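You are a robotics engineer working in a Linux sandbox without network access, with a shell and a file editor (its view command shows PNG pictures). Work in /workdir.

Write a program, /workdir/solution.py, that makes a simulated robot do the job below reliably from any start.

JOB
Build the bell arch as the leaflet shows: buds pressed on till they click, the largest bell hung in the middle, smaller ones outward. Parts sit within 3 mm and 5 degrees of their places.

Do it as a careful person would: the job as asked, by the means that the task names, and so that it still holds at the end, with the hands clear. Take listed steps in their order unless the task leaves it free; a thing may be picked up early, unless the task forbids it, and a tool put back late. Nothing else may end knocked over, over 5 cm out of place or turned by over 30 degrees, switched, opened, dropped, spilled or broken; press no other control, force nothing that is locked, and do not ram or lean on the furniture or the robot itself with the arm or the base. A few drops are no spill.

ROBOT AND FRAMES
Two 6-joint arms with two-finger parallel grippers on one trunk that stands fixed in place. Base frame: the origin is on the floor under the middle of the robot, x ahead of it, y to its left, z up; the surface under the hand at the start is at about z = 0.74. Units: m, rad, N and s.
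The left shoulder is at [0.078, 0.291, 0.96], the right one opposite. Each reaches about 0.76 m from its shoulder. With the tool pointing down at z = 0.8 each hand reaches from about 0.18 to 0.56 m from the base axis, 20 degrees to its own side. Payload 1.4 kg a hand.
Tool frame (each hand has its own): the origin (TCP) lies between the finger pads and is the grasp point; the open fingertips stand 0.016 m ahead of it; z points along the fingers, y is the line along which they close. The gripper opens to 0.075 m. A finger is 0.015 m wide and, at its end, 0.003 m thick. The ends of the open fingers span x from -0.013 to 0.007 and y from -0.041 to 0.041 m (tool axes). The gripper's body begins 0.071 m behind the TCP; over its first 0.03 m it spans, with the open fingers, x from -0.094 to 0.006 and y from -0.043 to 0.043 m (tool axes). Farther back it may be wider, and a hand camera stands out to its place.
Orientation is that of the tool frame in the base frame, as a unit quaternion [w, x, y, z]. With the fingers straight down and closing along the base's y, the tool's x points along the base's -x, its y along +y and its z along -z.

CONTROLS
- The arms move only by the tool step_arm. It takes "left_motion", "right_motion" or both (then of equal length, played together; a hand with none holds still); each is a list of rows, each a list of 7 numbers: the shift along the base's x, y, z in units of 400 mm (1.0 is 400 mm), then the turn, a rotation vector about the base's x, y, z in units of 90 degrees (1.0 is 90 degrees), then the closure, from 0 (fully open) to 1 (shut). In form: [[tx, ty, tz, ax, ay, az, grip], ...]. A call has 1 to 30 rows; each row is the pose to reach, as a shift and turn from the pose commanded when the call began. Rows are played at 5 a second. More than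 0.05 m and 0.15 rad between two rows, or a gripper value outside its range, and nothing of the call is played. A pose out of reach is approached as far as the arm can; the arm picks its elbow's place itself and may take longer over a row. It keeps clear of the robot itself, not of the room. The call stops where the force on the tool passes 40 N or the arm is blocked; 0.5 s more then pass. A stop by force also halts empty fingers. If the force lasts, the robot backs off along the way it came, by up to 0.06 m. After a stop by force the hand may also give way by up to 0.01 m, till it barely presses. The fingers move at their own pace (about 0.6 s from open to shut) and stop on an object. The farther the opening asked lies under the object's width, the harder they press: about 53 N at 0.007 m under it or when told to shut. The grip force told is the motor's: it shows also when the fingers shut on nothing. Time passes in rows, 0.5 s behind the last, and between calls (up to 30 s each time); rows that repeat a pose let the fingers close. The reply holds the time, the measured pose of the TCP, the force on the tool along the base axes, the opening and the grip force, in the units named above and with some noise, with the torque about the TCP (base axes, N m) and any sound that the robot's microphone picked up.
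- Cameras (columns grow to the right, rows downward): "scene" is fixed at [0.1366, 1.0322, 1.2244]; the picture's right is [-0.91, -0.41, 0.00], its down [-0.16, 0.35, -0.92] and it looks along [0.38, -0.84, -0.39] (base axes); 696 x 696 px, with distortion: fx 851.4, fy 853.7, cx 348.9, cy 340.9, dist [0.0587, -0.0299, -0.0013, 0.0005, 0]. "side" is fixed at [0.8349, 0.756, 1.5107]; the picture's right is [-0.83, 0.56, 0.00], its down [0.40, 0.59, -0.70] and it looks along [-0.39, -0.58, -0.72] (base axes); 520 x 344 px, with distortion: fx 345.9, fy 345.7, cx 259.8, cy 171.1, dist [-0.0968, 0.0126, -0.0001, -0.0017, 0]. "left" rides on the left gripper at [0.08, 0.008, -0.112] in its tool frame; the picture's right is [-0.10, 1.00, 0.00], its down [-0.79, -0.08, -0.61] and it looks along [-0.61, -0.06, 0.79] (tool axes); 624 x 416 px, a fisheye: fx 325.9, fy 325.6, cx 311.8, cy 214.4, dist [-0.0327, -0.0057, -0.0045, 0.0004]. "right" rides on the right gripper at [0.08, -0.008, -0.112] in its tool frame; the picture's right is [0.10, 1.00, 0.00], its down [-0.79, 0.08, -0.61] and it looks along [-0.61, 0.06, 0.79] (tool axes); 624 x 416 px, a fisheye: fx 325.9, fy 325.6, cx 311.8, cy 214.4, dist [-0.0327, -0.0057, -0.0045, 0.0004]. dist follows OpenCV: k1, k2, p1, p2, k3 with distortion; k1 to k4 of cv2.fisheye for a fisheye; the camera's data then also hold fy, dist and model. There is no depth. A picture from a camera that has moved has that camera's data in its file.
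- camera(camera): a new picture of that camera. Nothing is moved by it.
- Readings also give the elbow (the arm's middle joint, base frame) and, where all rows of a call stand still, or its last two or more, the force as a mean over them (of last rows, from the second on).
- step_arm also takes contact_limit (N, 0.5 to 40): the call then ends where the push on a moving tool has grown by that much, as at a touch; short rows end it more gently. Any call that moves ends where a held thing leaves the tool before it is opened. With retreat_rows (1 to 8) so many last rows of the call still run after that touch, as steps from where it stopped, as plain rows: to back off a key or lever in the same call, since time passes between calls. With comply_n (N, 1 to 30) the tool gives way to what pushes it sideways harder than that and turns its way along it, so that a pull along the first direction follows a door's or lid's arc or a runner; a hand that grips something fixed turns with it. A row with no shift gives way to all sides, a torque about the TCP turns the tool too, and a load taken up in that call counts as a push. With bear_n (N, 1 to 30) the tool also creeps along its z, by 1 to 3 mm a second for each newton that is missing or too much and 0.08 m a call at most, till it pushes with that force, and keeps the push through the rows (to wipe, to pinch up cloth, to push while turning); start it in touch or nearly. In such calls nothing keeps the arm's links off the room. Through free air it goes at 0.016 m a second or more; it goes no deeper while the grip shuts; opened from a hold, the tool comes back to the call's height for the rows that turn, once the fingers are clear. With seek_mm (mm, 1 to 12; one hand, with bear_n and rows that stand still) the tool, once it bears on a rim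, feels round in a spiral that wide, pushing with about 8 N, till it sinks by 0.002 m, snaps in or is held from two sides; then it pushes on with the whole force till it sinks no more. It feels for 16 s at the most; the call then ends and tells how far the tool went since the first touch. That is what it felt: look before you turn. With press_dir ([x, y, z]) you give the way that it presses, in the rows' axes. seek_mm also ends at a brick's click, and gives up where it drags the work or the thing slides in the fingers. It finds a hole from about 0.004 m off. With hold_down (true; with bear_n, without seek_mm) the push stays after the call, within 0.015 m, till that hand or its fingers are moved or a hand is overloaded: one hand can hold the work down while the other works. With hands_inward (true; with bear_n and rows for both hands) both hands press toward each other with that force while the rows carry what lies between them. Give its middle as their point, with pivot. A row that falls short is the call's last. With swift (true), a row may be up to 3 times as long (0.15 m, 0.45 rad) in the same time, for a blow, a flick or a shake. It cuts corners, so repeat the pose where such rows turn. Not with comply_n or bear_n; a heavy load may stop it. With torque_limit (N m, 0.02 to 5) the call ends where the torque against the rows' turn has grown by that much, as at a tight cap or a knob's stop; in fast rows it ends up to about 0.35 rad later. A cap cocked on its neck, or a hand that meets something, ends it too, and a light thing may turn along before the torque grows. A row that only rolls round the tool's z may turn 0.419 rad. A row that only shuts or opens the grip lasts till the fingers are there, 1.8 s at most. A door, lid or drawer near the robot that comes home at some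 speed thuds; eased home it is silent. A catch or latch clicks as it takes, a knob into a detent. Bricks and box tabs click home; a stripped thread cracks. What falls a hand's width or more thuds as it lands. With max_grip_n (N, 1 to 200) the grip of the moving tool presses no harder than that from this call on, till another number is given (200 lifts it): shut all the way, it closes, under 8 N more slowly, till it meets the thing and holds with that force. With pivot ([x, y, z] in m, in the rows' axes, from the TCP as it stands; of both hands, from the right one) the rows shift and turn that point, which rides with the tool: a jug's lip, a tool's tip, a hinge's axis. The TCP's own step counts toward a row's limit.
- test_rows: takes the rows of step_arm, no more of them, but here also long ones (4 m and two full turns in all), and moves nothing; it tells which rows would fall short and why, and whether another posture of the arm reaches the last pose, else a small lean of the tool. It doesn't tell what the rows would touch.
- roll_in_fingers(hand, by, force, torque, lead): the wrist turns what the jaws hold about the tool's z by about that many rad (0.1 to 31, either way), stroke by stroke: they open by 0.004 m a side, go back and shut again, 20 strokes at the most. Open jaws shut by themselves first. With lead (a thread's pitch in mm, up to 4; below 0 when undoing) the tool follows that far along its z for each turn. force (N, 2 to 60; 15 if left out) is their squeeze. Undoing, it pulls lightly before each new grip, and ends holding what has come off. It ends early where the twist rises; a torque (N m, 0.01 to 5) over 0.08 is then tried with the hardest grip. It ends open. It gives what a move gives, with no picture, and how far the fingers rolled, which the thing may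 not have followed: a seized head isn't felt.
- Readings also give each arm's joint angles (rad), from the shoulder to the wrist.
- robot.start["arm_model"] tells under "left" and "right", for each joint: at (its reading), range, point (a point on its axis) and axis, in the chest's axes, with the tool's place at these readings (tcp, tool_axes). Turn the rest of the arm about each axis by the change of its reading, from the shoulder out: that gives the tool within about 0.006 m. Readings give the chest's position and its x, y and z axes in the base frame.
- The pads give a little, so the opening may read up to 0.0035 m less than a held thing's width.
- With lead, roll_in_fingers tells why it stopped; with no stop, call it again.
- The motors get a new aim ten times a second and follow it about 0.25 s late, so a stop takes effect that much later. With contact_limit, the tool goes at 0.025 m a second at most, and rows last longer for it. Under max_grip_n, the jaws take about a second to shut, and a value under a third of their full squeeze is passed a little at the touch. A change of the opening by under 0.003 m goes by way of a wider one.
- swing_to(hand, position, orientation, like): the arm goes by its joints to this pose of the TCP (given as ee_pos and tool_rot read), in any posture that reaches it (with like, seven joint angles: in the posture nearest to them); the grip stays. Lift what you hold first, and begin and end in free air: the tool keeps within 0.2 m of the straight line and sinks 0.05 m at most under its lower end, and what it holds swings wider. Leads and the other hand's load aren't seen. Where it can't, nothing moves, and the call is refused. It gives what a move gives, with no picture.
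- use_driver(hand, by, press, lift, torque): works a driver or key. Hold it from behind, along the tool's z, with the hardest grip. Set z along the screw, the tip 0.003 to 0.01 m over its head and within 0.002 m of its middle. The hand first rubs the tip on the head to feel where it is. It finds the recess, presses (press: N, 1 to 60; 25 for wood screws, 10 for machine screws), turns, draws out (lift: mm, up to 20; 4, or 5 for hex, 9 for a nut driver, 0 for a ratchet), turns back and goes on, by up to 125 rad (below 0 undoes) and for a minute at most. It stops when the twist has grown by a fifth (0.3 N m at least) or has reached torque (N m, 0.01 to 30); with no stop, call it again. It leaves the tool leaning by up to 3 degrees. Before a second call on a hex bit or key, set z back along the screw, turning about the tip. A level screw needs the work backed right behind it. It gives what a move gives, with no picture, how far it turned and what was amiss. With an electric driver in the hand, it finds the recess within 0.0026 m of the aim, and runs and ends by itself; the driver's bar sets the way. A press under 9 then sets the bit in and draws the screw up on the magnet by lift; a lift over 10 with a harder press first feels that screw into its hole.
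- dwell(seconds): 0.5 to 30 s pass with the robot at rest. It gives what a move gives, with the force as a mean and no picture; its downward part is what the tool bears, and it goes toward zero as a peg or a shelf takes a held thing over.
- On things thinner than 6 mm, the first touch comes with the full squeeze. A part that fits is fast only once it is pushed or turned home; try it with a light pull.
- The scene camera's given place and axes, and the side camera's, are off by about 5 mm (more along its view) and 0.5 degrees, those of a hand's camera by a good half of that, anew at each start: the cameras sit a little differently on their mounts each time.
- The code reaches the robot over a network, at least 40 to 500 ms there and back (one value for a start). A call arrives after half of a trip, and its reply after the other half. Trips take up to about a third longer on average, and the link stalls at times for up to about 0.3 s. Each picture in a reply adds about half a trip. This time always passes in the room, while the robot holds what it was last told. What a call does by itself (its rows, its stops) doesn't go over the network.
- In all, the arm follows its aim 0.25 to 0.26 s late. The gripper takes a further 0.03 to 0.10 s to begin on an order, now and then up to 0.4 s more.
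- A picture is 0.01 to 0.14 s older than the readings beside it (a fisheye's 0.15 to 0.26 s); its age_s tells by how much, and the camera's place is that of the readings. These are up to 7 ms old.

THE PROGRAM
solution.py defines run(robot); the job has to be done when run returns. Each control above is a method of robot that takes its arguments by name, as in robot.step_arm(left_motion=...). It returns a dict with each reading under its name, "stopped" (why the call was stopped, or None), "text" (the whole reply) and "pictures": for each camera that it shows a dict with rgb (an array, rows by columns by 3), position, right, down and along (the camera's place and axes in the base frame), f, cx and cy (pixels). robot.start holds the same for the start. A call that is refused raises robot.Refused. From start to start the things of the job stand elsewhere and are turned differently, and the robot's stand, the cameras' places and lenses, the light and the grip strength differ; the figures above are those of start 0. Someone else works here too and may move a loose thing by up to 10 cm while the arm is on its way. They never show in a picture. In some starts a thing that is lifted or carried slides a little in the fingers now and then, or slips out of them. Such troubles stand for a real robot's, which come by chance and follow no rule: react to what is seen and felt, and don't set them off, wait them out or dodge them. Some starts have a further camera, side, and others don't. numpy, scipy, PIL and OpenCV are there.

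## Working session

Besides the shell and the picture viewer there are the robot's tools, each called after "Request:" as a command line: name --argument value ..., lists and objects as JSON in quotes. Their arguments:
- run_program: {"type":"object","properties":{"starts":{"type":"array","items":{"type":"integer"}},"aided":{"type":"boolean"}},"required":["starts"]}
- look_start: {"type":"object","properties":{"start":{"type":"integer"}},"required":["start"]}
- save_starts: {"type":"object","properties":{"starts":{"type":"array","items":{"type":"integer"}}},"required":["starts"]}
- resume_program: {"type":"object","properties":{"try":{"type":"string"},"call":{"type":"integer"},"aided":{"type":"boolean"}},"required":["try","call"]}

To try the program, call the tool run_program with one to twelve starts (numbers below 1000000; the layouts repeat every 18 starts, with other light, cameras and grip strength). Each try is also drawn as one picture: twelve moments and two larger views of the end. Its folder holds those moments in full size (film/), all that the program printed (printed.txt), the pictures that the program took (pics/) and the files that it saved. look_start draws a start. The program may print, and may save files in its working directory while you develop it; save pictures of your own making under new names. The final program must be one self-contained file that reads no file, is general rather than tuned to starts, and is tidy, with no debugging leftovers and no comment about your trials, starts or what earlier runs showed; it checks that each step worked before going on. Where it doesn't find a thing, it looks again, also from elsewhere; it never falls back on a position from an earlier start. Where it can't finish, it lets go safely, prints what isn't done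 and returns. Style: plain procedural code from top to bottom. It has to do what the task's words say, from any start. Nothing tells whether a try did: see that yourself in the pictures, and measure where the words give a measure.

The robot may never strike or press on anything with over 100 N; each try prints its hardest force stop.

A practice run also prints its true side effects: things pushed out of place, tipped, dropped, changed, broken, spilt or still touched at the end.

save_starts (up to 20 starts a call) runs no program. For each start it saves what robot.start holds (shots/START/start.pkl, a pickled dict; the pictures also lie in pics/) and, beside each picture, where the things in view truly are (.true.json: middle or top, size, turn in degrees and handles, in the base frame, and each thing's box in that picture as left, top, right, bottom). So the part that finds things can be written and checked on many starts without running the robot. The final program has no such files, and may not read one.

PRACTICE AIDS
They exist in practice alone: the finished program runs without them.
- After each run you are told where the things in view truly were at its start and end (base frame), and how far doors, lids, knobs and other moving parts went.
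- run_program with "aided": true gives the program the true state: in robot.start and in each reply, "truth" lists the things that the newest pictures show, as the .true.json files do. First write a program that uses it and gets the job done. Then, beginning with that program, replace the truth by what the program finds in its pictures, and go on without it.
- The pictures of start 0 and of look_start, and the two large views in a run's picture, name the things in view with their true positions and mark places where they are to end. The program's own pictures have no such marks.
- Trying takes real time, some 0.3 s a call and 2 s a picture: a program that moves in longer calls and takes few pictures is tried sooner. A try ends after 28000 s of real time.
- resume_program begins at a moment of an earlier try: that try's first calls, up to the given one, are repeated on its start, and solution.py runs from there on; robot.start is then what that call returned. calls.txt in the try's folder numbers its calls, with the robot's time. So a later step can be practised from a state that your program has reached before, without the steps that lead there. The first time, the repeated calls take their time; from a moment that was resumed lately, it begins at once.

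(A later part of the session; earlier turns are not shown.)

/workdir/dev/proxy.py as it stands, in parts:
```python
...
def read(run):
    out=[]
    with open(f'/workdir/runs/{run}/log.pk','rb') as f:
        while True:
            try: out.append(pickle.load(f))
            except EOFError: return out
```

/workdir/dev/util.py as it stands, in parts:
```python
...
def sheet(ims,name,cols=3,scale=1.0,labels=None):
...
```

```bash
cd /workdir; cat src/30_paths.py src/40_fit.py
```

```text
# ---------------------------------------------------------------- clearance and paths

def finger_balls():
    rows = [(13, (-2, 4), 3), (6, (-8, 3), 3.5), (-2, (-14, -5, 3), 4), (-15, (-27, -14, 0), 6),
            (-30, (-45, -30, -15, -2), 9), (-50, (-84, -65, -45, -25, -6), 12)]
    return np.array([(x, r, z, r) for z, xs, r in rows for x in xs]) * MM


FINGER_BALLS = finger_balls()
HAND_BALLS = np.array([(x, y, -82, 18) for x in (-79, -45, -10) for y in (-27, 0, 27)]
                      + [(-44, 0, z, 33) for z in (-110, -140, -170, -200)]
                      + [(x, 0, -120, 9) for x in (0, 15, 30, 45, 60)] + [(88, 0, -120, 21)]) * MM


def arm_balls(hand, q, opening, load=None):
    """Balls (x, y, z, radius) that cover the arm, for an array of postures. load: balls in the tool frame."""
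    shoulder, elbow, fourth, wrist, B, T = links(hand, q)
    finger = FINGER_BALLS + [0, opening / 2, 0, 0]
    local = np.vstack([finger, finger * [1, -1, 1, 1], HAND_BALLS] + ([] if load is None else [load]))
    centres = [local[:, :3] @ T[:, :3, :3].transpose(0, 2, 1) + T[:, None, :3, 3]]
    radii = [local[:, 3]]
    for a, b, shares, radius in ((shoulder, elbow, (0.6, 0.8, 1.0), 0.045), (elbow, fourth, (0.25, 0.5, 0.75, 1.0), 0.04),
                                 (wrist, wrist + B[:, :, 0], (0.07,), 0.043)):
        centres.append(a[:, None] + np.array(shares)[:, None] * (b - a)[:, None])
        radii.append(np.full(len(shares), radius))
    return np.concatenate(centres, 1), np.concatenate(radii)


def solid(T, centre, half, radius=0.0):
    """A box with rounded edges, given in the frame T."""
    return T[:3, :3], apply(T, centre), np.asarray(half, float), radius


def gaps(centres, radii, solids):
    """The least distance between any ball and any solid, for each posture."""
    least = np.full(len(centres), 0.2)
    if not len(centres):
        return least
    low, high = centres.min((0, 1)) - 0.1, centres.max((0, 1)) + 0.1
    for R, centre, half, radius in solids:
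        reach = np.abs(R) @ half + radius
        if np.any(centre + reach < low) or np.any(centre - reach > high):
            continue
        out = np.abs((centres - centre) @ R) - half
        distance = np.linalg.norm(np.maximum(out, 0), axis=-1) + np.minimum(out.max(-1), 0)
        least = np.minimum(least, (distance - radii).min(1) - radius)
    return least


def clearance(hand, q, solids, opening, load=None):
    """Room round the arm for an array of postures; -1 where a posture cannot be taken."""
    q = np.atleast_2d(q)
    room = np.full(len(q), -1.0)
    valid = joint_room(q) >= 0
    room[valid] = gaps(*arm_balls(hand, q[valid], opening, load), solids)
    return room


def fixed_solids(hand):
    """The table, the robot's own stand, and the foot of this arm."""
    base = frame()
    return [solid(base, (0.6, 0, 0.69), (0.6, 1.5, 0.05)), solid(base, (0, 0, 0.835), (0.162, 0.48, 0.03)),
            solid(base, (-0.07, 0, 1.2), (0, 0, 0.4), 0.05),
            solid(base, arm_base(hand) + [0, 0, -0.04], (0, 0, 0.04), 0.05)]


def joint_line(a, b, step=0.03):
    count = int(np.ceil(np.abs((b - a) * [1.5, 1.5, 1.3, 0.9, 0.8, 0.5]).max() / step)) + 1
    return np.linspace(a, b, max(count, 2))


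def plan_path(hand, start, goal, solids, opening, load=None, margin=0.025):
    """Corner postures of a clear way from start to goal, or None. Near its ends it may pass as close as they lie."""
    ends = np.array([start, goal])
    end_room = np.minimum(gaps(*arm_balls(hand, ends, opening, load), solids) - 0.002, margin)
    end_tcp = tool_pose(hand, ends)[:, :3, 3]

    def free(a, b):
        q = joint_line(a, b)
        away = np.linalg.norm(tool_pose(hand, q)[:, None, :3, 3] - end_tcp, axis=-1)
        need = np.minimum((end_room + 0.25 * away).min(1), margin)
        return np.all(gaps(*arm_balls(hand, q, opening, load), solids) >= need)

    def raised(q):
        T = tool_pose(hand, q)
        inward = unit((arm_base(hand) - T[:3, 3]) * [1, 1, 0])
        shifts = [h * UP + back * inward for h in (0.06, 0.12, 0.2) for back in (0.0, 0.07)]
        options = solve_joints(hand, np.array([shifted(T, s) for s in shifts]))
        return [q] + [o for o in options if joint_room(o) > 0 and free(q, o)]

    if free(start, goal):
        return [start, goal]
    pairs = sorted(((a, b) for bs in [raised(goal)] for a in raised(start) for b in bs),
                   key=lambda ab: np.abs(ab[0] - start).sum() + np.abs(ab[0] - ab[1]).sum() + np.abs(ab[1] - goal).sum())
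    for a, b in pairs:
        if free(a, b):
            return [start, a, b, goal]
    rng = np.random.default_rng(0)
    trees = [[[start]] + [[start, a] for a, _ in pairs[-1:]], [[goal]] + [[goal, b] for _, b in pairs[-1:]]]
    low, high = [-1.4, -0.7, 0.7, 0.0, -0.9, -1.9], [1.4, 0.9, 2.1, 1.5, 0.9, 1.9]
    for attempt in range(500):
        grow, other = trees[attempt % 2], trees[1 - attempt % 2]
        aim = rng.uniform(low, high)
        branch = min(grow, key=lambda way: np.linalg.norm(way[-1] - aim))
        aim = branch[-1] + (aim - branch[-1]) * rng.uniform(0.1, 0.6)
        if not free(branch[-1], aim):
            continue
        grow.append(branch + [aim])
        meet = min(other, key=lambda way: np.linalg.norm(way[-1] - aim))
        if free(aim, meet[-1]):
            way = (grow[-1] + meet[::-1])[::1 - 2 * (attempt % 2)]
            short = [0]
            while short[-1] < len(way) - 1:
                short.append(next(k for k in range(len(way) - 1, short[-1], -1)
                                  if k == short[-1] + 1 or free(way[short[-1]], way[k])))
            return [way[k] for k in short]
    return None


def timed(hand, corners, speed=1.0):
    """One posture for each row along the corners, slower at every corner."""
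    rows = []
    for a, b in zip(corners[:-1], corners[1:]):
        if np.abs(b - a).max() < 1e-6:
            continue
        q = joint_line(a, b)
        T = tool_pose(hand, q)
        shift = np.linalg.norm(np.diff(T[:, :3, 3], axis=0), axis=1)
        swing = np.linalg.norm(rotvec(T[1:, :3, :3] @ T[:-1, :3, :3].transpose(0, 2, 1)), axis=1)
        length = np.r_[0, np.cumsum(np.maximum(np.maximum(shift / 0.042, swing / 0.135), np.abs(q[1] - q[0]).max() / 0.16))]
        steps = np.r_[0.5, np.ones(max(int(np.ceil(length[-1] / speed - 1)), 0)), 0.5]
        share = np.interp(np.cumsum(steps) / steps.sum() * length[-1], length, np.linspace(0, 1, len(q)))
        rows += list(a + share[:, None] * (b - a))
    return rows


# ---------------------------------------------------------------- pictures and fitting shapes to them

def project(lens, points):
    """Pixels of points given in a camera's own frame."""
    x, y, z = np.moveaxis(points, -1, 0)
    k = lens["dist"]
    if lens["model"] == "fisheye":
        radius = np.hypot(x, y) + 1e-12
        angle = np.minimum(np.arctan2(radius, z), 1.4)
        scale = angle * np.polyval([k[3], k[2], k[1], k[0], 1], angle ** 2) / radius
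        u, v = scale * x, scale * y
    else:
        z = np.maximum(z, np.hypot(x, y) + 1e-9)
        x, y = x / z, y / z
        square = x * x + y * y
        scale = np.polyval([k[4], k[1], k[0], 1], square)
        u = x * scale + 2 * k[2] * x * y + k[3] * (square + 2 * x * x)
        v = y * scale + k[2] * (square + 2 * y * y) + 2 * k[3] * x * y
    return np.stack([lens["f"] * u + lens["cx"], lens["fy"] * v + lens["cy"]], -1)


def camera_pose(picture):
    u, _, v = np.linalg.svd(np.array([picture["right"], picture["down"], picture["along"]]).T)
    return frame(u @ v, picture["position"])


def sigmoid(x):
    return 0.5 + 0.5 * np.tanh(x / 2)


def make_view(picture, cast=(1.0, 1.0, 1.0)):
    """A picture with maps of how much each pixel looks like brass, felt and wood."""
    rgb = picture["rgb"].astype(np.float32) / np.float32(cast)
    logs = np.log(cv2.GaussianBlur(rgb, (0, 0), 0.9) + 4)
    red, yellow = logs[..., 0] - logs[..., 1], logs[..., 1] - logs[..., 2]
    brass = sigmoid((yellow - 1.1 * red - 0.16) / 0.05) * sigmoid((yellow - 0.2) / 0.05)
    felt = sigmoid((0.06 - red - yellow) / 0.05)
    wood = sigmoid((red - 0.07) / 0.03) * (1 - brass)
    rows, columns = np.indices(red.shape)
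    usable = np.zeros(red.shape, bool)
    usable[3:-3, 3:-3] = True
    if picture["model"] == "fisheye":
        usable &= (np.hypot(columns - picture["cx"], rows - picture["cy"]) < 0.97 * picture["f"]) & (rows < picture["cy"] + 0.28 * picture["f"])
    return {"lens": {key: picture[key] for key in ("f", "fy", "cx", "cy", "dist", "model")}, "T": camera_pose(picture),
            "rgb": cv2.GaussianBlur(rgb, (0, 0), 0.5), "stuff": np.dstack([wood, brass, felt]), "usable": usable, "own": []}


def in_picture(view, pixels):
    height, width = view["usable"].shape
    u, v = np.moveaxis(np.round(pixels).astype(int), -1, 0)
    return view["usable"][np.clip(v, 0, height - 1), np.clip(u, 0, width - 1)]


def sample(image, pixels):
    pixels = pixels.astype(np.float32)
    return cv2.remap(image, pixels[..., 0], pixels[..., 1], cv2.INTER_LINEAR, borderMode=cv2.BORDER_REPLICATE)


def outline(shape, eye):
    """Edge points of a shape as seen from eye, their outward normals and what lies inside them."""
    edges = shape["edges"]
    ray = edges[:, :3] - eye
    front_a, front_b = (ray * edges[:, 6:9]).sum(1) < 0, (ray * edges[:, 9:12]).sum(1) < 0
    stuff = np.where(front_a != front_b, edges[:, 15], np.where(front_a, edges[:, 16], -1))
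    edges, ray = edges[stuff >= 0], ray[stuff >= 0]
    normal = unit(np.cross(edges[:, 3:6], ray))
    parts = [(edges[:, :3], normal * np.sign((normal * edges[:, 12:15]).sum(1, keepdims=True) + 1e-12), stuff[stuff >= 0])]
    radius, height, out, up, stuff = shape["cones"].T
    cosine = (out * radius + up * (height - eye[2])) / (out * np.hypot(eye[0], eye[1]) + 1e-12)
    seen = np.abs(cosine) < 1
    wires = shape["wires"]
    across = np.cross(wires[:, 3:6], unit(wires[:, :3] - eye))
    broad = np.linalg.norm(across, axis=1) > 0.35
    for side in (-1, 1):
        angle = np.arctan2(eye[1], eye[0]) + side * np.arccos(cosine[seen])
        way = np.c_[np.cos(angle), np.sin(angle)]
        parts.append((np.c_[way * radius[seen, None], height[seen]], np.c_[way * out[seen, None], up[seen]], stuff[seen]))
        normal = side * unit(across[broad])
        parts.append((wires[broad, :3] + normal * wires[broad, 6:], normal, np.full(len(normal), BRASS)))
    points, normals, stuff = (np.concatenate(column) for column in zip(*parts))
    return points, normals, stuff.astype(int)


def hidden(points, shape, T, level):
    """Which points (camera frame) lie behind a shape at T: behind its core for level 2, or near it for level 1."""
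    back = inverse(T)
    start = apply(back, points)
    length = np.linalg.norm(points, axis=1)
    way = (back[:3, 3] - start) / length[:, None] + 1e-9
    a, b = (shape["low"] - start) / way, (shape["high"] - start) / way
    enter, leave = np.maximum(np.minimum(a, b).max(1), 0.003 if level == 1 else 0.0015), np.minimum(np.maximum(a, b).min(1), length)
    result = leave > enter
    if result.any():
        steps = enter[result, None] + (leave - enter)[result, None] * np.linspace(0, 1, 40) ** 1.3
        cells = np.round((start[result, None] + steps[..., None] * way[result, None] - shape["low"]) / shape["cell"]).astype(int)
        result[result] = shape["grid"][tuple(np.moveaxis(np.clip(cells, 0, np.array(shape["grid"].shape) - 1), -1, 0))].max(1) >= level
    return result


def visible_outline(view, shape, T, screens, spacing=3.0):
    """Evenly spaced outline points of a shape at T (camera frame) that the picture shows."""
    points, normals, stuff = outline(shape, inverse(T)[:3, 3])
    points, normals = apply(T, points), normals @ T[:3, :3].T
    pixels = project(view["lens"], points)
    keep = np.flatnonzero(in_picture(view, pixels) & (points[:, 2] > 0.02))
    if "grid" in shape:
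        keep = keep[~hidden(points[keep], shape, T, 2)]
    cell = np.c_[pixels[keep] // spacing, normals[keep, :2] > 0] @ [1, 1e3, 1e6, 2e6]
    keep = keep[np.sort(np.unique(cell, return_index=True)[1])]
    for other, place in screens:
        keep = keep[~hidden(points[keep], other, place, 1)]
    return points[keep], normals[keep], stuff[keep], pixels[keep]


def measure(view, shape, T, screens, reach, spacing=3.0):
    """Search the picture across each outline point, up to reach pixels, for edges of the right kind."""
    points, normals, stuff, pixels = visible_outline(view, shape, T, screens, spacing)
    if len(points) < 4:
        return None
    way = unit(project(view["lens"], points + 1e-5 * np.cross(normals, unit(points))) - pixels)
    across = way[:, ::-1] * [1, -1]
    gain = ((project(view["lens"], points + 1e-5 * normals) - pixels) * across).sum(1, keepdims=True) / 1e-5
    across, gain = across * np.sign(gain), np.abs(gain)
    steps = np.arange(-int(reach) - 3, int(reach) + 4)
    line = pixels[:, None] + steps[:, None] * across[:, None]
    rgb = sum(sample(view["rgb"], line + shift * way[:, None]) for shift in (-1.2, 0, 1.2)) / 3
    change = rgb[:, 3:-1] - rgb[:, 1:-3]
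    mean = cv2.blur(rgb, (7, 1))[:, 2:-2] + 10
    level = np.linalg.norm(mean, axis=-1)
    light = (change * mean).sum(-1) / level ** 2
    hue = np.linalg.norm(change - light[..., None] * mean, axis=-1) / level
    contrast = np.hypot(light, 2.5 * hue)
    kinds = sample(view["stuff"], line)
    inside, outside = np.maximum(kinds[:, :-4], kinds[:, 1:-3]), kinds[:, 4:]
    gates = [inside[..., WOOD] * (1 - 0.3 * outside[..., WOOD]), inside[..., BRASS] * (1 - 0.8 * outside[..., BRASS]),
             inside[..., FELT] * (1 - outside[..., FELT]), light > 0,
             (1 - inside[..., WOOD]) * (1 - inside[..., BRASS]) * np.where(light > 0, 1, 0.4), 0.6 * inside[..., WOOD] * outside[..., WOOD]]
    gate = np.stack(gates)[stuff, np.arange(len(stuff))]
    before, here, after = contrast[:, :-2], contrast[:, 1:-1], contrast[:, 2:]
    strength = (here >= before) * (here > after) * here ** 2 / (here ** 2 + 0.12 ** 2) * (0.1 + 0.9 * gate[:, 1:-1])
    strength *= in_picture(view, line[:, 3:-3])
    offset = steps[3:-3] + 0.5 * (before - after) / np.minimum(before - 2 * here + after, -1e-6)
    best = np.argsort(-strength, axis=1)[:, :5]
    return {"offset": np.take_along_axis(offset, best, 1), "strength": np.take_along_axis(strength, best, 1), "stuff": stuff,
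            "slope": gain * np.c_[normals, np.cross(points, normals)], "pixels": pixels, "across": across, "points": points}


def support(found, shift, width):
    """How well the edges that were found agree with the outline shifted by so many pixels."""
    return found["strength"] * np.exp(-0.5 * np.minimum(((found["offset"] - shift[..., None]) / width) ** 2, 60))


def fit(targets, place, spread, start=None, reaches=(10, 4, 2), guesses=0, spacing=3.0):
    """Find the numbers x for which the shapes, at place(x) in their cameras' frames, lie on the pictures' edges.

    targets lists (view, shape, screens), and spread says how far from zero each number is expected to lie.
    Returns x, the share of the outline that was matched, the number of outline points and x's uncertainty.
    """
    spread = np.asarray(spread, float)
    x = np.zeros(len(spread)) if start is None else np.array(start, float)
    result = {"x": x, "match": 0.0, "count": 0, "doubt": spread}
    for stage, reach in enumerate(reaches):
        poses = np.array(place(x))
        moves = np.array([place(x + step) for step in np.diag(spread * 1e-3)]) @ inverse(poses)
        twists = np.concatenate([moves[..., :3, 3], moves[..., [2, 0, 1], [1, 2, 0]]], -1) * 1e3
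        seen = [(k, measure(view, shape, poses[k], screens, reach, spacing)) for k, (view, shape, screens) in enumerate(targets)]
        seen = [(k, m) for k, m in seen if m is not None]
        if not seen:
            return dict(result, match=0.0, count=0)
        slope = np.vstack([m["slope"] @ twists[:, k].T for k, m in seen])
        found = {key: np.concatenate([m[key] for _, m in seen]) for key in ("offset", "strength", "stuff")}
        here, step, width = x / spread, np.zeros(len(x)), max(reach / 2.5, 0.8)
        if guesses and stage == 0:
            trials = np.random.default_rng(0).normal(size=(guesses, len(x)))
            trials *= np.minimum(1, 0.6 * reach / np.sqrt(((trials @ slope.T) ** 2).mean(1) + 1e-9))[:, None]
            trials[0] = 0
            width = max(reach / 5, 1.0)
            merit = np.log(0.1 + support(found, trials @ slope.T, width).sum(-1)).sum(1) - 0.5 * ((here + trials) ** 2).sum(1)
            step = trials[np.argmax(merit)]
        for width in np.geomspace(width, max(reach / 6, 0.7), 8):
            weights = support(found, slope @ step, width)
            total = weights.sum(1)
            trust = total / (total + 0.15) / (0.5 + 0.5 * width ** 2)
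            aim = (weights * found["offset"]).sum(1) / (total + 1e-30)
            stiffness = slope.T @ (trust[:, None] * slope) + np.eye(len(x))
            step = np.linalg.solve(stiffness, slope.T @ (trust * aim) - here)
        x = x + step * spread
        matched = support(found, slope @ step, 1.0).max(1)[found["stuff"] != CREASE]
        result = {"x": x, "match": float(matched.mean()) if len(matched) else 0.0, "count": len(matched),
                  "doubt": spread * np.sqrt(np.diag(np.linalg.inv(stiffness)))}
    return result


def nudged(T, x, pivot=(0.0, 0.0, 0.0)):
    """T shifted by x[:3] and turned by x[3:6] about its own point pivot, along the axes that T is given in."""
    R, centre = rotation(x[3:6]), apply(T, pivot)
    return frame(R @ T[:3, :3], centre + x[:3] + R @ (T[:3, 3] - centre))
```

```bash
cd /workdir; cat dev/lib.py dev/proxy.py dev/closeups.py dev/t1.py dev/exp_close.py dev/util.py
```

```text
import glob,os,sys,time,pickle
os.environ.setdefault('OMP_NUM_THREADS','1')
sys.path.insert(0,'/workdir/dev')
for _f in sorted(glob.glob('/workdir/src/*.py')): exec(compile(open(_f).read(),_f,'exec'))
from util import sheet
from proxy import read
np.set_printoptions(precision=2,suppress=True,linewidth=170)
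COL=[(0,255,0),(0,255,255),(255,255,0),(255,0,255),(255,128,0),(120,120,255)]
def draw(view,items,K=2,crop=None,flip=True):
    im=cv2.resize((255*(view['rgb'].clip(0,255)/255.)**0.75).astype(np.uint8),None,fx=K,fy=K,interpolation=cv2.INTER_CUBIC); allp=[]
    for shape,T,screens in items:
        P,N,st,px=visible_outline(view,shape,T,screens); allp.append(px)
        for u,s in zip(px,st): cv2.circle(im,tuple(int(v) for v in (u+0.5)*K),0 if K<3 else 1,COL[s],-1)
    if crop:
        p=allp[0]; c=((p.min(0)+p.max(0))/2*K).astype(int) if len(p) else np.array([300,200])*K
        im=np.pad(im,((crop,crop),(crop,crop),(0,0)))[c[1]+crop//2:c[1]+crop//2+crop,c[0]+crop//2:c[0]+crop//2+crop]
    return im[::-1,::-1] if flip and view['lens']['model']=='fisheye' else im
def kind_of(name): return [k for k in ('large','medium','small','tiny','bud','post','lintel','plinth','board','leaflet') if k in name][0]
import pickle,time,traceback
class Proxy:
    def __init__(s,robot):
        s._r=robot; s.start=robot.start; s.Refused=robot.Refused; s.n=0; s.f=open('log.pk','wb'); s.note('start',{},robot.start); s.t0=time.time(); s.clock=0; s.npic=0
    def note(s,name,kw,r): pickle.dump((name,kw,r),s.f); s.f.flush()
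    def __getattr__(s,name):
        def call(**kw):
            s.n+=1
            r=getattr(s._r,name)(**kw); s.note(name,kw,{k:v for k,v in r.items() if k!='text'}); s.clock=r.get('clock',s.clock); s.npic+=name=='camera'
            return r
        return call
def read(run):
    out=[]
    with open(f'/workdir/runs/{run}/log.pk','rb') as f:
        while True:
            try: out.append(pickle.load(f))
            except EOFError: return out
from util import *; from cam import *; from proxy import read
def shots(run):
    L=read(run); out=[]
    for i,e in enumerate(L):
        if e[0]=='aim':
            h=L[i+1][1]['camera']; out.append((e[2],h,L[i+1][2]['pictures'][h],L[i-2][2]))
    return out
if __name__=='__main__':
    ims=[];lab=[]
    for run in ['004_start9','004_start1','004_start17','004_start15','004_start5']:
        for k,(t,h,p,r) in enumerate(shots(run)):
            if 'brass' not in t['name']: continue
            uv=proj_c(p,(np.array(t['centre'])-p['position'])@axes(p)).astype(int)
            im=np.pad(p['rgb'],((110,110),(110,110),(0,0)))[uv[1]+15:uv[1]+205,uv[0]+15:uv[0]+205][::-1,::-1]
            ims.append(im); lab.append(f"{run[9:]} {k} {t['name'][:5]}")
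    print(len(ims)); sheet(ims[:60],'a',10,1,lab)
from lib import *
from closeups import shots
t=time.time(); SH=make_shapes(); print(time.time()-t)
ims=[];lab=[];data=[]
for run in ['004_start9','004_start1','004_start17','004_start15','004_start5']:
    for k,(t,h,p,r) in enumerate(shots(run)):
        kind=kind_of(t['name'])
        if kind in('plinth','lintel') or t['tilt']>1: continue
        v=make_view(p); Tw=flat_frame(*t['centre'][:2],t['foot_top_z'][0],t['yaw']*DEG); Ci=inverse(v['T']); t0=time.time()
        c=(0,0,t['size'][2]/2)
        place=lambda x:[Ci@nudged(Tw,x,c)]
        res=fit([(v,SH[kind],[])],place,[.006,.006,.006,.04,.04,.1],reaches=(30,12,5,3,2),guesses=400)
        data.append((kind,p,place(res['x'])[0],res['match']))
        if kind!='post': ims.append(draw(v,[(SH[kind],place(res['x'])[0],[])],1.5 and 2,270)); lab.append(f"{kind} {res['match']:.2f} {time.time()-t0:.2f}")
        else: print(round(res['match'],2),end=' ')
sheet(ims,'a',7,1,lab); pickle.dump(data,open('../tmp/close.pkl','wb'))


import sys; sys.path.insert(0,'/workdir/dev')
from proxy import Proxy
def rd(r,hand):
    q=r[hand+'_joint angles']; s=SIDE[hand]
    return np.array([-s*q[0],q[1],q[3],q[4],s*(q[5]-np.pi/2),s*q[6]])
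def run(robot):
    robot=Proxy(robot); cmd={}; rng=np.random.default_rng(3)
    def play(hand,Q,grip=0.0):
        for i in range(0,len(Q),30):
            T0=tool_pose(hand,cmd[hand]); T=tool_pose(hand,np.array(Q[i:i+30]))
            rows=np.c_[(T[:,:3,3]-T0[:3,3])/0.4,rotvec(T[:,:3,:3]@T0[:3,:3].T)/(np.pi/2),np.full(len(T),grip)]
            r=robot.step_arm(**{hand+'_motion':rows.tolist()}); cmd[hand]=Q[i:i+30][-1]; robot.note('cmd',{'hand':hand},cmd[hand])
            odd=[k for k in r if ' hand ' in k]
            if r['stopped'] or odd: print(r['stopped'],[(k,r[k]) for k in odd]); sync(hand,tool_pose(hand,rd(r,hand))); return
    def sync(hand,T):
        x,y,z,w=Rotation.from_matrix(T[:3,:3]).as_quat(); robot.swing_to(hand=hand,position=T[:3,3].tolist(),orientation=[w,x,y,z]); cmd[hand]=solve_joints(hand,T)
    home={h:frame(tool_axes(0.5*SIDE[h],0.3),(0.3,0.45*SIDE[h],1.06)) for h in HANDS}
    for h in HANDS: sync(h,home[h])
    truth=robot.camera(camera='side')['truth']+robot.start['truth']
    truth=list({(t['name'],tuple(t['centre'])):t for t in truth}.values())
    solids=[]
    for t in truth:
        T=flat_frame(*t['centre'],t['yaw']*DEG); half=np.array(t['size'])/2
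        if t['tilt']>10: half=np.array([half[2],half[2],(t['foot_top_z'][1]-t['foot_top_z'][0])/2])
        solids.append(solid(T,(0,0,0),half))
    b=[t for t in truth if 'board' in t['name']][0]['centre']
    solids.append(solid(frame(),(b[0]+0.4,b[1]+0.19,0.87),(0.14,0.26,0.14)))
    if abs(b[1]-0.066)<0.002:
        for h in HANDS:
            q0=cmd[h].copy()
            for k in list(range(1,9))+list(range(7,-9,-1))+list(range(-7,9)): play(h,[q0+k*np.array([0.1,0.25,0.25,0.25,0.25,0.5])*DEG])
            for k in range(3): robot.dwell(seconds=1.0)
            play(h,[q0])
    for h in HANDS:
        for g in (0.5,0.8,1.0): play(h,[cmd[h]],g); robot.camera(camera=h)
        play(h,[cmd[h]],0.0)
        for t in sorted(truth,key=lambda t:t['centre'][1]):
            c=np.array(t['centre'])
            if 'board' in t['name'] or 'leaflet' in t['name']: continue
            aims=[(c,0.13,15),(c,0.11,38)]
            if 'post' in t['name']: aims=[(c,0.2,50),(c+[0,0,0.05],0.13,40),(c-[0,0,0.05],0.15,40)]
            if t['name']=='lintel': aims=[(c+[-0.01,y,-0.015],d,a) for y,d,a in [(0,0.2,10),(0.03*SIDE[h],0.13,35),(0.16*SIDE[h],0.13,5),(0.16*SIDE[h],0.13,35),(0.12*SIDE[h],0.12,40)]]
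            elif 'plinth' in t['name']: aims=[(c+[0.02,0.165*SIDE[h],0.018],0.15,a) for a in (0,35)]
            elif (c[1]-b[1])*SIDE[h]<0: continue
            for aim,d,tilt in aims:
                n=300; R=tool_axes(rng.uniform(-1.7,1.7,n),(tilt+rng.uniform(-12,12,n))*DEG)
                T=frame(R,aim-R@(np.array([0.08,0,-0.11])+d*unit([-0.35,0,0.93])))
                q=solve_joints(h,T); S=solids+fixed_solids(h)
                ok=np.flatnonzero((clearance(h,q,S,0.075)>0.02)&(joint_room(q)>0.1))
                if not len(ok): continue
                way=plan_path(h,cmd[h],q[ok[0]],S,0.075,margin=0.035)
                if way is None: continue
                play(h,timed(h,way)+[way[-1]]*2); robot.note('aim',{},t); robot.camera(camera=h)
        play(h,timed(h,plan_path(h,cmd[h],solve_joints(h,home[h]),solids+fixed_solids(h),0.075,margin=0.035)))
import pickle,cv2,numpy as np
def load(run): return pickle.load(open(f'/workdir/runs/{run}/log.pkl','rb'))
def pics(run): return [e for e in load(run) if e[0]=='pic']
def sheet(ims,name,cols=3,scale=1.0,labels=None):
    ims=[cv2.resize(np.ascontiguousarray(i),None,fx=scale,fy=scale,interpolation=cv2.INTER_CUBIC if scale>1 else cv2.INTER_AREA) for i in ims]
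    h=max(i.shape[0] for i in ims); w=max(i.shape[1] for i in ims)
    out=np.zeros((h*((len(ims)+cols-1)//cols),w*cols,3),np.uint8)
    for k,i in enumerate(ims):
        if i.ndim==2: i=np.dstack([i]*3)
        i=np.ascontiguousarray(i)
        if labels is not None: cv2.putText(i,str(labels[k]),(3,14),0,0.5,(255,255,0),1)
        out[k//cols*h:k//cols*h+i.shape[0],k%cols*w:k%cols*w+i.shape[1]]=i
    cv2.imwrite(f'/workdir/tmp/{name}.png',out[...,::-1])
```

View /workdir/start0/pics/000_scene.png

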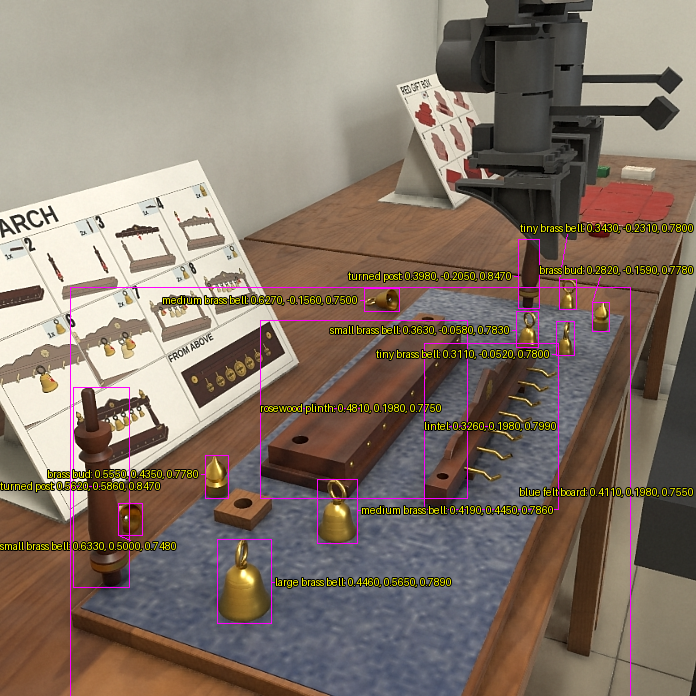

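View /workdir/tmp/leaf.png

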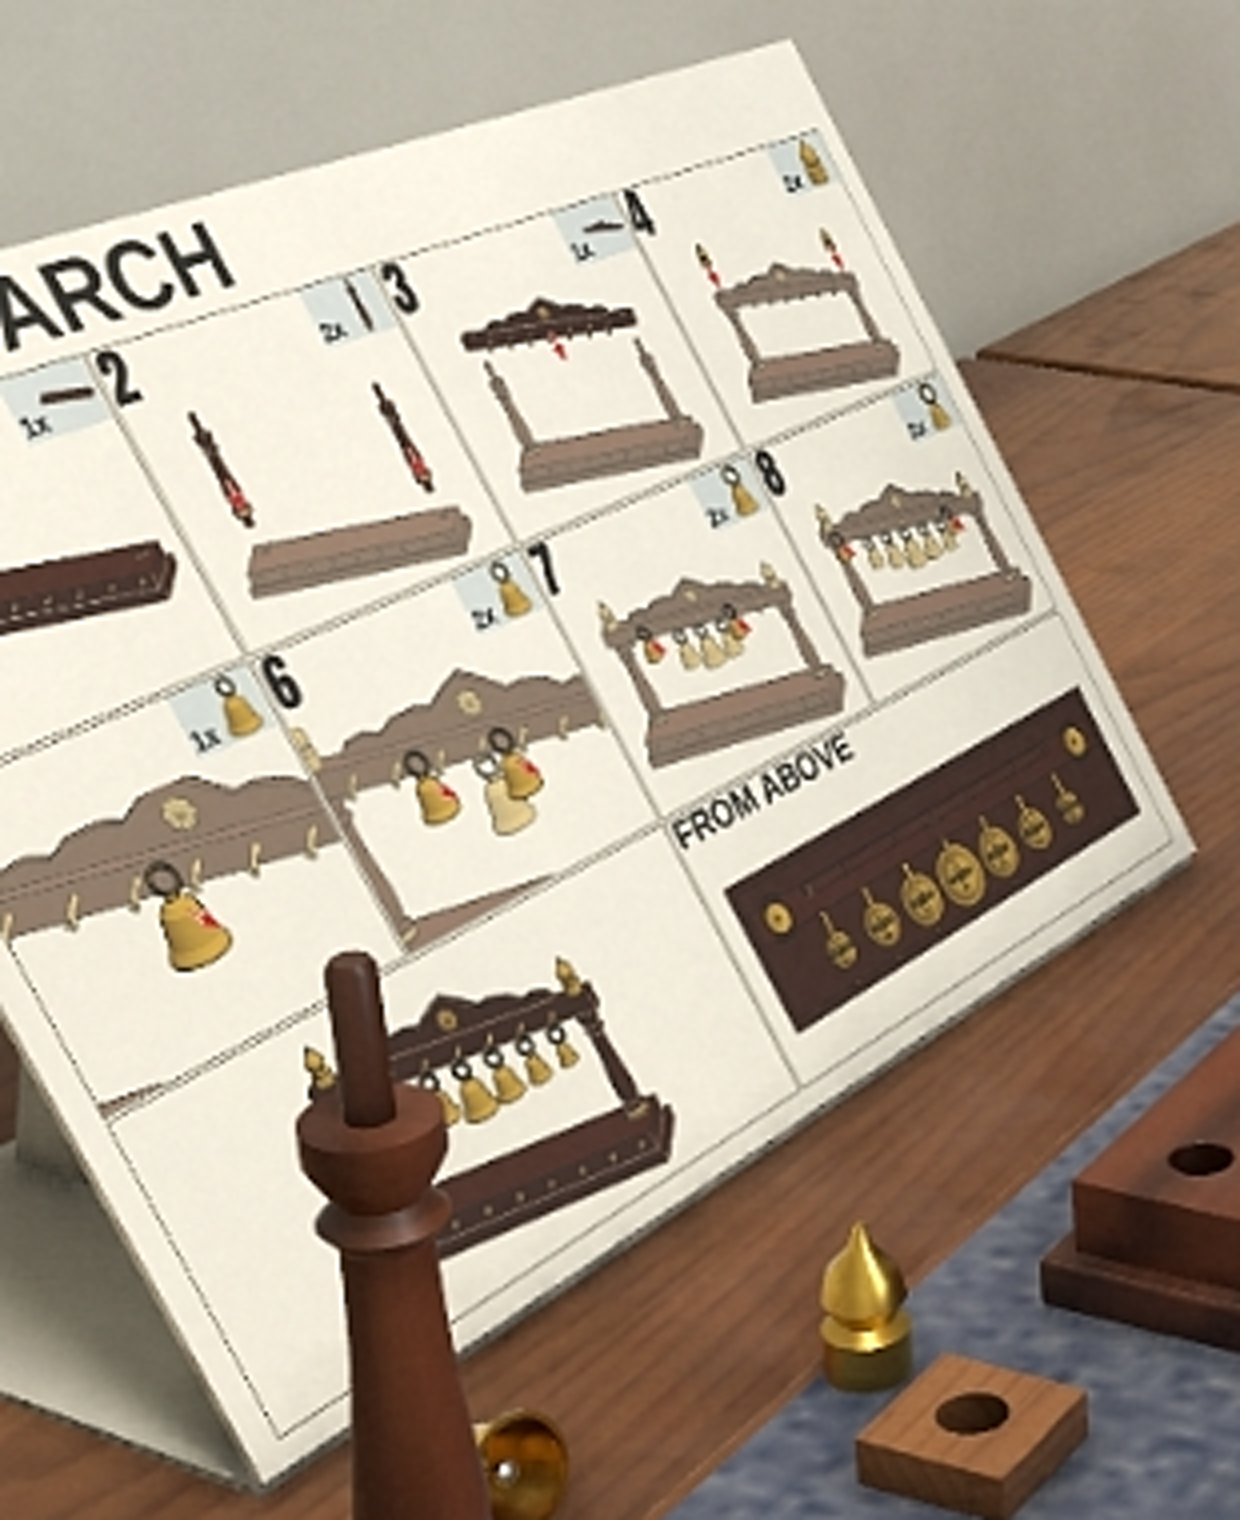

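```bash
cd /workdir; head -c 6000 tmp/layouts.txt; ls shots/0 shots/0/pics; cat shots/0/pics/*side.true.json | head -c 2500
```

```text
[(696, 696, 3), (696, 696, 3), (696, 696, 3), (696, 696, 3), (696, 696, 3), (696, 696, 3), (696, 696, 3), (696, 696, 3), (696, 696, 3), (696, 696, 3), (696, 696, 3), (696, 696, 3), (696, 696, 3), (696, 696, 3), (696, 696, 3), (696, 696, 3), (696, 696, 3), (696, 696, 3)]
--- 0 [0.1366, 1.0322, 1.2244] ['000_scene.png', '000_left.png', '000_right.png', '000_side.png']
   blue felt board    [0.411, 0.198, 0.755] [0.86, 0.32, 0.031] -90.0 0
   brass bud          [0.282, -0.159, 0.778] [0.022, 0.022, 0.041] -107.0 0
   brass bud          [0.555, 0.435, 0.778] [0.022, 0.022, 0.041] 67.0 0
   large brass bell   [0.446, 0.565, 0.789] [0.043, 0.043, 0.061] -78.0 0
   lintel             [0.326, 0.198, 0.799] [0.37, 0.061, 0.064] -90.0 0
   medium brass bell  [0.419, 0.445, 0.786] [0.036, 0.036, 0.055] -21.0 0
   medium brass bell  [0.627, -0.156, 0.75] [0.036, 0.036, 0.055] 82.0 106
   rosewood plinth    [0.481, 0.198, 0.775] [0.39, 0.1, 0.035] -90.0 0
   small brass bell   [0.363, -0.058, 0.783] [0.03, 0.03, 0.05] 144.0 0
   small brass bell   [0.633, 0.5, 0.748] [0.03, 0.03, 0.05] -94.0 104
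   tiny brass bell    [0.311, -0.052, 0.78] [0.024, 0.024, 0.045] -90.0 0
   tiny brass bell    [0.343, -0.231, 0.78] [0.024, 0.024, 0.045] 163.0 0
   turned post        [0.398, -0.205, 0.847] [0.03, 0.029, 0.179] -97.0 0
   turned post        [0.562, 0.586, 0.847] [0.03, 0.029, 0.179] -155.0 0
--- 1 [0.1723, -0.7521, 1.2075] ['000_scene.png', '000_left.png', '000_right.png', '000_side.png']
   blue felt board    [0.376, 0.076, 0.755] [0.86, 0.32, 0.031] -87.0 0
   brass bud          [0.234, 0.307, 0.778]  89.0 0
   brass bud          [0.282, -0.324, 0.778]  61.0 0
   large brass bell   [0.577, 0.35, 0.752]  75.0 107
   lintel             [0.292, 0.039, 0.79] [0.37, 0.061, 0.064] 93.0 0
   medium brass bell  [0.264, 0.414, 0.786]  -101.0 0
   medium brass bell  [0.417, -0.296, 0.786]  168.0 0
   rosewood plinth    [0.446, 0.08, 0.775] [0.39, 0.1, 0.035] -87.0 0
   small brass bell   [0.346, 0.446, 0.783]  -150.0 0
   small brass bell   [0.592, -0.063, 0.748]  -98.0 106
   tiny brass bell    [0.301, -0.189, 0.78]  151.0 0
   tiny brass bell    [0.362, -0.299, 0.78]  160.0 0
   turned post        [0.428, 0.489, 0.847] [0.03, 0.029, 0.179] -4.0 0
   turned post        [0.525, -0.202, 0.847] [0.03, 0.029, 0.179] 152.0 0
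--- 2 [-0.186, 1.045, 1.1662] ['000_scene.png', '000_left.png', '000_right.png', '000_side.png']
   blue felt board    [0.374, 0.21, 0.755] [0.86, 0.32, 0.031] -90.0 0
   brass bud          [0.426, 0.548, 0.778]  46.0 0
   brass bud          [0.568, -0.093, 0.75]  76.0 95
   large brass bell   [0.457, 0.701, 0.752]  -4.0 107
   lintel             [0.29, 0.209, 0.799] [0.37, 0.061, 0.064] -90.0 0
   medium brass bell  [0.347, 0.562, 0.786]  -80.0 0
   medium brass bell  [0.492, -0.192, 0.786]  3.0 0
   rosewood plinth    [0.459, 0.2, 0.775] [0.39, 0.1, 0.035] 101.0 0
   small brass bell   [0.274, -0.012, 0.783]  115.0 0
   small brass bell   [0.286, 0.511, 0.783]  148.0 0
   tiny brass bell    [0.289, -0.066, 0.78]  -146.0 0
   tiny brass bell    [0.355, -0.21, 0.78]  -50.0 0
   turned post        [0.432, -0.178, 0.847] [0.03, 0.029, 0.179] 116.0 0
   turned post        [0.526, 0.557, 0.847] [0.03, 0.029, 0.179] 60.0 0
--- 3 [0.3761, -0.8924, 1.1602] ['000_scene.png', '000_left.png', '000_right.png', '000_side.png']
   bell arch leaflet  [0.67, 0.253, 0.873]  -74.0 0
   blue felt board    [0.313, 0.06, 0.755] [0.86, 0.32, 0.031] -91.0 0
   brass bud          [0.271, 0.391, 0.778]  93.0 0
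   brass bud          [0.481, -0.263, 0.76]  -128.0 0
   large brass bell   [0.37, 0.515, 0.777]  -119.0 36
   lintel             [0.229, 0.062, 0.799] [0.37, 0.061, 0.064] -91.0 0
   medium brass bell  [0.205, 0.353, 0.786]  -48.0 0
   medium brass bell  [0.339, -0.332, 0.786]  92.0 0
   rosewood plinth    [0.383, 0.059, 0.775] [0.39, 0.1, 0.035] -91.0 0
   small brass bell   [0.324, -0.184, 0.783]  37.0 0
   small brass bell   [0.463, 0.469, 0.783]  -12.0 0
   tiny brass bell    [0.185, -0.188, 0.78]  -114.0 0
   tiny brass bell    [0.273, -0.42, 0.747]  -51.0 102
   turned post        [0.298, -0.05, 0.847] [0.03, 0.029, 0.179] 146.0 0
   turned post        [0.532, 0.236, 0.755] [0.03, 0.029, 0.179] 27.0 90
--- 4 [0.3928, -0.6914, 1.1566] ['000_scene.png', '000_left.png', '000_right.png', '000_side.png']
   blue felt board    [0.383, 0.211, 0.755] [0.86, 0.32, 0.031] -91.0 0
   brass bud          [0.318, -0.182, 0.778]  101.0 0
   brass bud          [0.381, 0.373, 0.778]  -79.0 0
   large brass bell   [0.456, 0.609, 0.789]  111.0 0
   lintel             [0.298, 0.241, 0.79] [0.37, 0.061, 0.064] 94.0 0
   medium brass bell  [0.385, 0.607, 0.786]  63.0 0
   medium brass bell  [0.423, -0.172, 0.786]  30.0 0
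   rosewood plinth    [0.453, 0.21, 0.775] [0.39, 0.1, 0.035] -91.0 0
   small brass bell   [0.322, -0.004, 0.783]  -179.0 0
   small brass bell   [0.523, 0.533, 0.783]  -98.0 0
   tiny brass bell    [0.279, -0.037, 0.78]  -91.0 0
   tiny brass bell    [0.399, -0.108, 0.78]  -40.0 0
   turned post        [0.429, 0.545, 0.847] [0.03, 0.029, 0.179] 162.0 0
   turned post        [0.49, -0.182, 0.847] [0.03, 0.029, 0.179] 98.0 0
--- 5 [-0.2314, -1.381, 1.3294] ['000_scene.png', '000_left.png', '000_right.png', '000_side.png']
   blue felt board    [0.477, 0.086, 0.755] [0.86, 0.32, 0.031] -90.0 0
   brass bud          [0.524, 0.369, 0.778]  -36.0 0
   brass bud          [0.525, -0.188, 0.778]  112.0 0
   large brass bell   [0.431, 0.486, 0.789]  157.0 0
   lintel             [0.396, 0.136, 0.79] [0.37, 0.061, 0.064] 87.0 0
   medium brass bell  [0.342, 0.39, 0.786]  34.0 0
   medium brass bell  [0.618, -0.299, 0.786]  -2.0 0
   rosewood plinth    [0.547, 0.086, 0.775] [0.39, 0.1, 0.035] -90.0 0
   small brass bell   [0.631, -0.032, 0.783]  -33.0 0
   small brass bell   [0.635, 0.383, 0.783]  -166.0 0
   tiny brass bell    [0.376, -0.164, 0.78]  -90.0 0
   tiny brass bell    [0.439, -0.267, 0.78]  -114.0 0
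   turned pshots/0:
pics
start.pkl

shots/0/pics:
000_left.json
000_left.png
000_left.true.json
000_right.json
000_right.png
000_right.true.json
000_scene.json
000_scene.png
000_scene.true.json
000_side.json
000_side.png
000_side.true.json
{"time_s": 0.0, "things": [{"name": "rosewood plinth", "centre": [0.481, 0.198, 0.775], "size": [0.39, 0.1, 0.035], "yaw": -90.0, "tilt": 0, "foot_top_z": [0.758, 0.793], "box": [208, 138, 310, 243]}, {"name": "turned post", "centre": [0.562, 0.586, 0.847], "size": [0.03, 0.029, 0.179], "yaw": -155.0, "tilt": 0, "foot_top_z": [0.758, 0.937], "box": [314, 273, 338, 315]}, {"name": "turned post", "centre": [0.398, -0.205, 0.847], "size": [0.03, 0.029, 0.179], "yaw": -97.0, "tilt": 0, "foot_top_z": [0.758, 0.937], "box": [205, 66, 217, 111]}, {"name": "lintel", "centre": [0.326, 0.198, 0.799], "size": [0.37, 0.061, 0.064], "yaw": -90.0, "tilt": 0, "foot_top_z": [0.767, 0.831], "box": [254, 129, 336, 208]}, {"name": "tiny brass bell", "centre": [0.311, -0.052, 0.78], "size": [0.024, 0.024, 0.045], "yaw": -90.0, "tilt": 0, "foot_top_z": [0.758, 0.803], "box": [252, 113, 259, 125]}, {"name": "small brass bell", "centre": [0.633, 0.5, 0.748], "size": [0.03, 0.03, 0.05], "yaw": -94.0, "tilt": 104, "foot_top_z": [0.725, 0.772], "box": [261, 289, 283, 308]}, {"name": "medium brass bell", "centre": [0.627, -0.156, 0.75], "size": [0.036, 0.036, 0.055], "yaw": 82.0, "tilt": 106, "foot_top_z": [0.721, 0.779], "box": [153, 133, 170, 146]}, {"name": "large brass bell", "centre": [0.446, 0.565, 0.789], "size": [0.043, 0.043, 0.061], "yaw": -78.0, "tilt": 0, "foot_top_z": [0.758, 0.819], "box": [342, 264, 361, 286]}, {"name": "medium brass bell", "centre": [0.419, 0.445, 0.786], "size": [0.036, 0.036, 0.055], "yaw": -21.0, "tilt": 0, "foot_top_z": [0.758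, 0.813], "box": [320, 225, 334, 243]}, {"name": "small brass bell", "centre": [0.363, -0.058, 0.783], "size": [0.03, 0.03, 0.05], "yaw": 144.0, "tilt": 0, "foot_top_z": [0.758, 0.808], "box": [238, 115, 246, 130]}, {"name": "tiny brass bell", "centre": [0.343, -0.231, 0.78], "size": [0.024, 0.024, 0.045], "yaw": 163.0, "tilt": 0, "foot_top_z": [0.758, 0.803], "box": [219, 92, 225, 103]}, {"name": "brass bud", "centre": [0.555, 0.435, 0.778], "size": [0.022, 0.022, 0.041], "yaw": 67.0, "tilt": 0, "foot_top_z": [0.758, 0.799], "box": [277, 251, 287, 265]}, {"name": "brass bud", "centre": [0.282, -0.159, 0.778], "size": [0.022, 0.022, 0.041], "yaw": -107.0, "tilt": 0, "foot_top_z": [0.758, 0.799], "box": [243, 96, 249, 107]}, {"name": "blue felt board", "centre": [0.411, 0.198, 0.755], "size": [0.86, 0.32, 0.031], "yaw": -90.0, "tilt": 0, "foot_top_z": [0.74, 0.771], "box": [167, 95, 424, 332]}]}
```

```bash
cd /workdir/dev; cat > t2.py <<'EOF'
from lib import *
ims=[]
for run in ['004_start9','004_start1']:
    L=read(run); last=None;n=0
    for e in L:
        if e[0] in('step_arm','swing_to'): last=e[2]
        if e[0]=='camera' and e[1]['camera']=='left' and n<3:
            p=e[2]['pictures']['left']; n+=1; print(last['left_gripper_width'])
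            if n!=2: ims.append((255*(p['rgb'][:,140:490]/255.)**0.6).astype(np.uint8)[::-1,::-1])
sheet(ims,'a',2,2.2)
EOF
python t2.py; grep -A15 -E '^--- (7|14) ' ../tmp/layouts.txt | cut -c1-100
```

```text
0.038
0.0149
0.0
0.0381
0.015
0.0
--- 7 [-0.025, -1.0311, 1.1898] ['000_scene.png', '000_left.png', '000_right.png', '000_side.png']
   blue felt board    [0.412, 0.207, 0.755] [0.86, 0.32, 0.031] -90.0 0
   brass bud          [0.445, -0.069, 0.778]  55.0 0
   brass bud          [0.49, 0.296, 0.778]  128.0 0
   large brass bell   [0.48, 0.383, 0.789]  30.0 0
   lintel             [0.328, 0.206, 0.799] [0.37, 0.061, 0.064] -90.0 0
   medium brass bell  [0.392, 0.474, 0.786]  38.0 0
   medium brass bell  [0.512, -0.277, 0.75]  176.0 106
   rosewood plinth    [0.614, 0.083, 0.772] [0.39, 0.1, 0.035] 8.0 4
   small brass bell   [0.367, -0.074, 0.783]  -4.0 0
   small brass bell   [0.529, 0.546, 0.783]  -1.0 0
   tiny brass bell    [0.314, -0.044, 0.78]  -90.0 0
   tiny brass bell    [0.406, -0.154, 0.78]  -134.0 0
   turned post        [0.475, 0.512, 0.847] [0.03, 0.029, 0.179] 15.0 0
   turned post        [0.587, -0.062, 0.83] [0.03, 0.029, 0.179] -52.0 0
--- 8 [0.1598, -0.5997, 1.1643] ['000_scene.png', '000_left.png', '000_right.png', '000_side.png']
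--
--- 14 [-0.3286, 1.6307, 1.5247] ['000_scene.png', '000_left.png', '000_right.png', '000_side.png']
   blue felt board    [0.468, 0.174, 0.755] [0.86, 0.32, 0.031] -91.0 0
   brass bud          [0.466, -0.25, 0.778]  83.0 0
   brass bud          [0.607, 0.501, 0.778]  -46.0 0
   large brass bell   [0.461, 0.587, 0.789]  -38.0 0
   lintel             [0.344, 0.145, 0.79] [0.37, 0.061, 0.064] 91.0 0
   medium brass bell  [0.384, 0.39, 0.786]  -91.0 0
   medium brass bell  [0.619, -0.232, 0.786]  -42.0 0
   rosewood plinth    [0.589, 0.158, 0.775] [0.39, 0.1, 0.035] 88.0 0
   small brass bell   [0.387, 0.511, 0.783]  26.0 0
   small brass bell   [0.481, 0.046, 0.783]  -94.0 0
   tiny brass bell    [0.366, -0.075, 0.78]  -91.0 0
   tiny brass bell    [0.522, -0.21, 0.78]  -179.0 0
   turned post        [0.443, 0.311, 0.847] [0.03, 0.029, 0.179] 93.0 0
   turned post        [0.472, -0.059, 0.847] [0.03, 0.029, 0.179] 109.0 0
--- 15 [0.4737, 0.9183, 1.1677] ['000_scene.png', '000_left.png', '000_right.png', '000_side.png']
```

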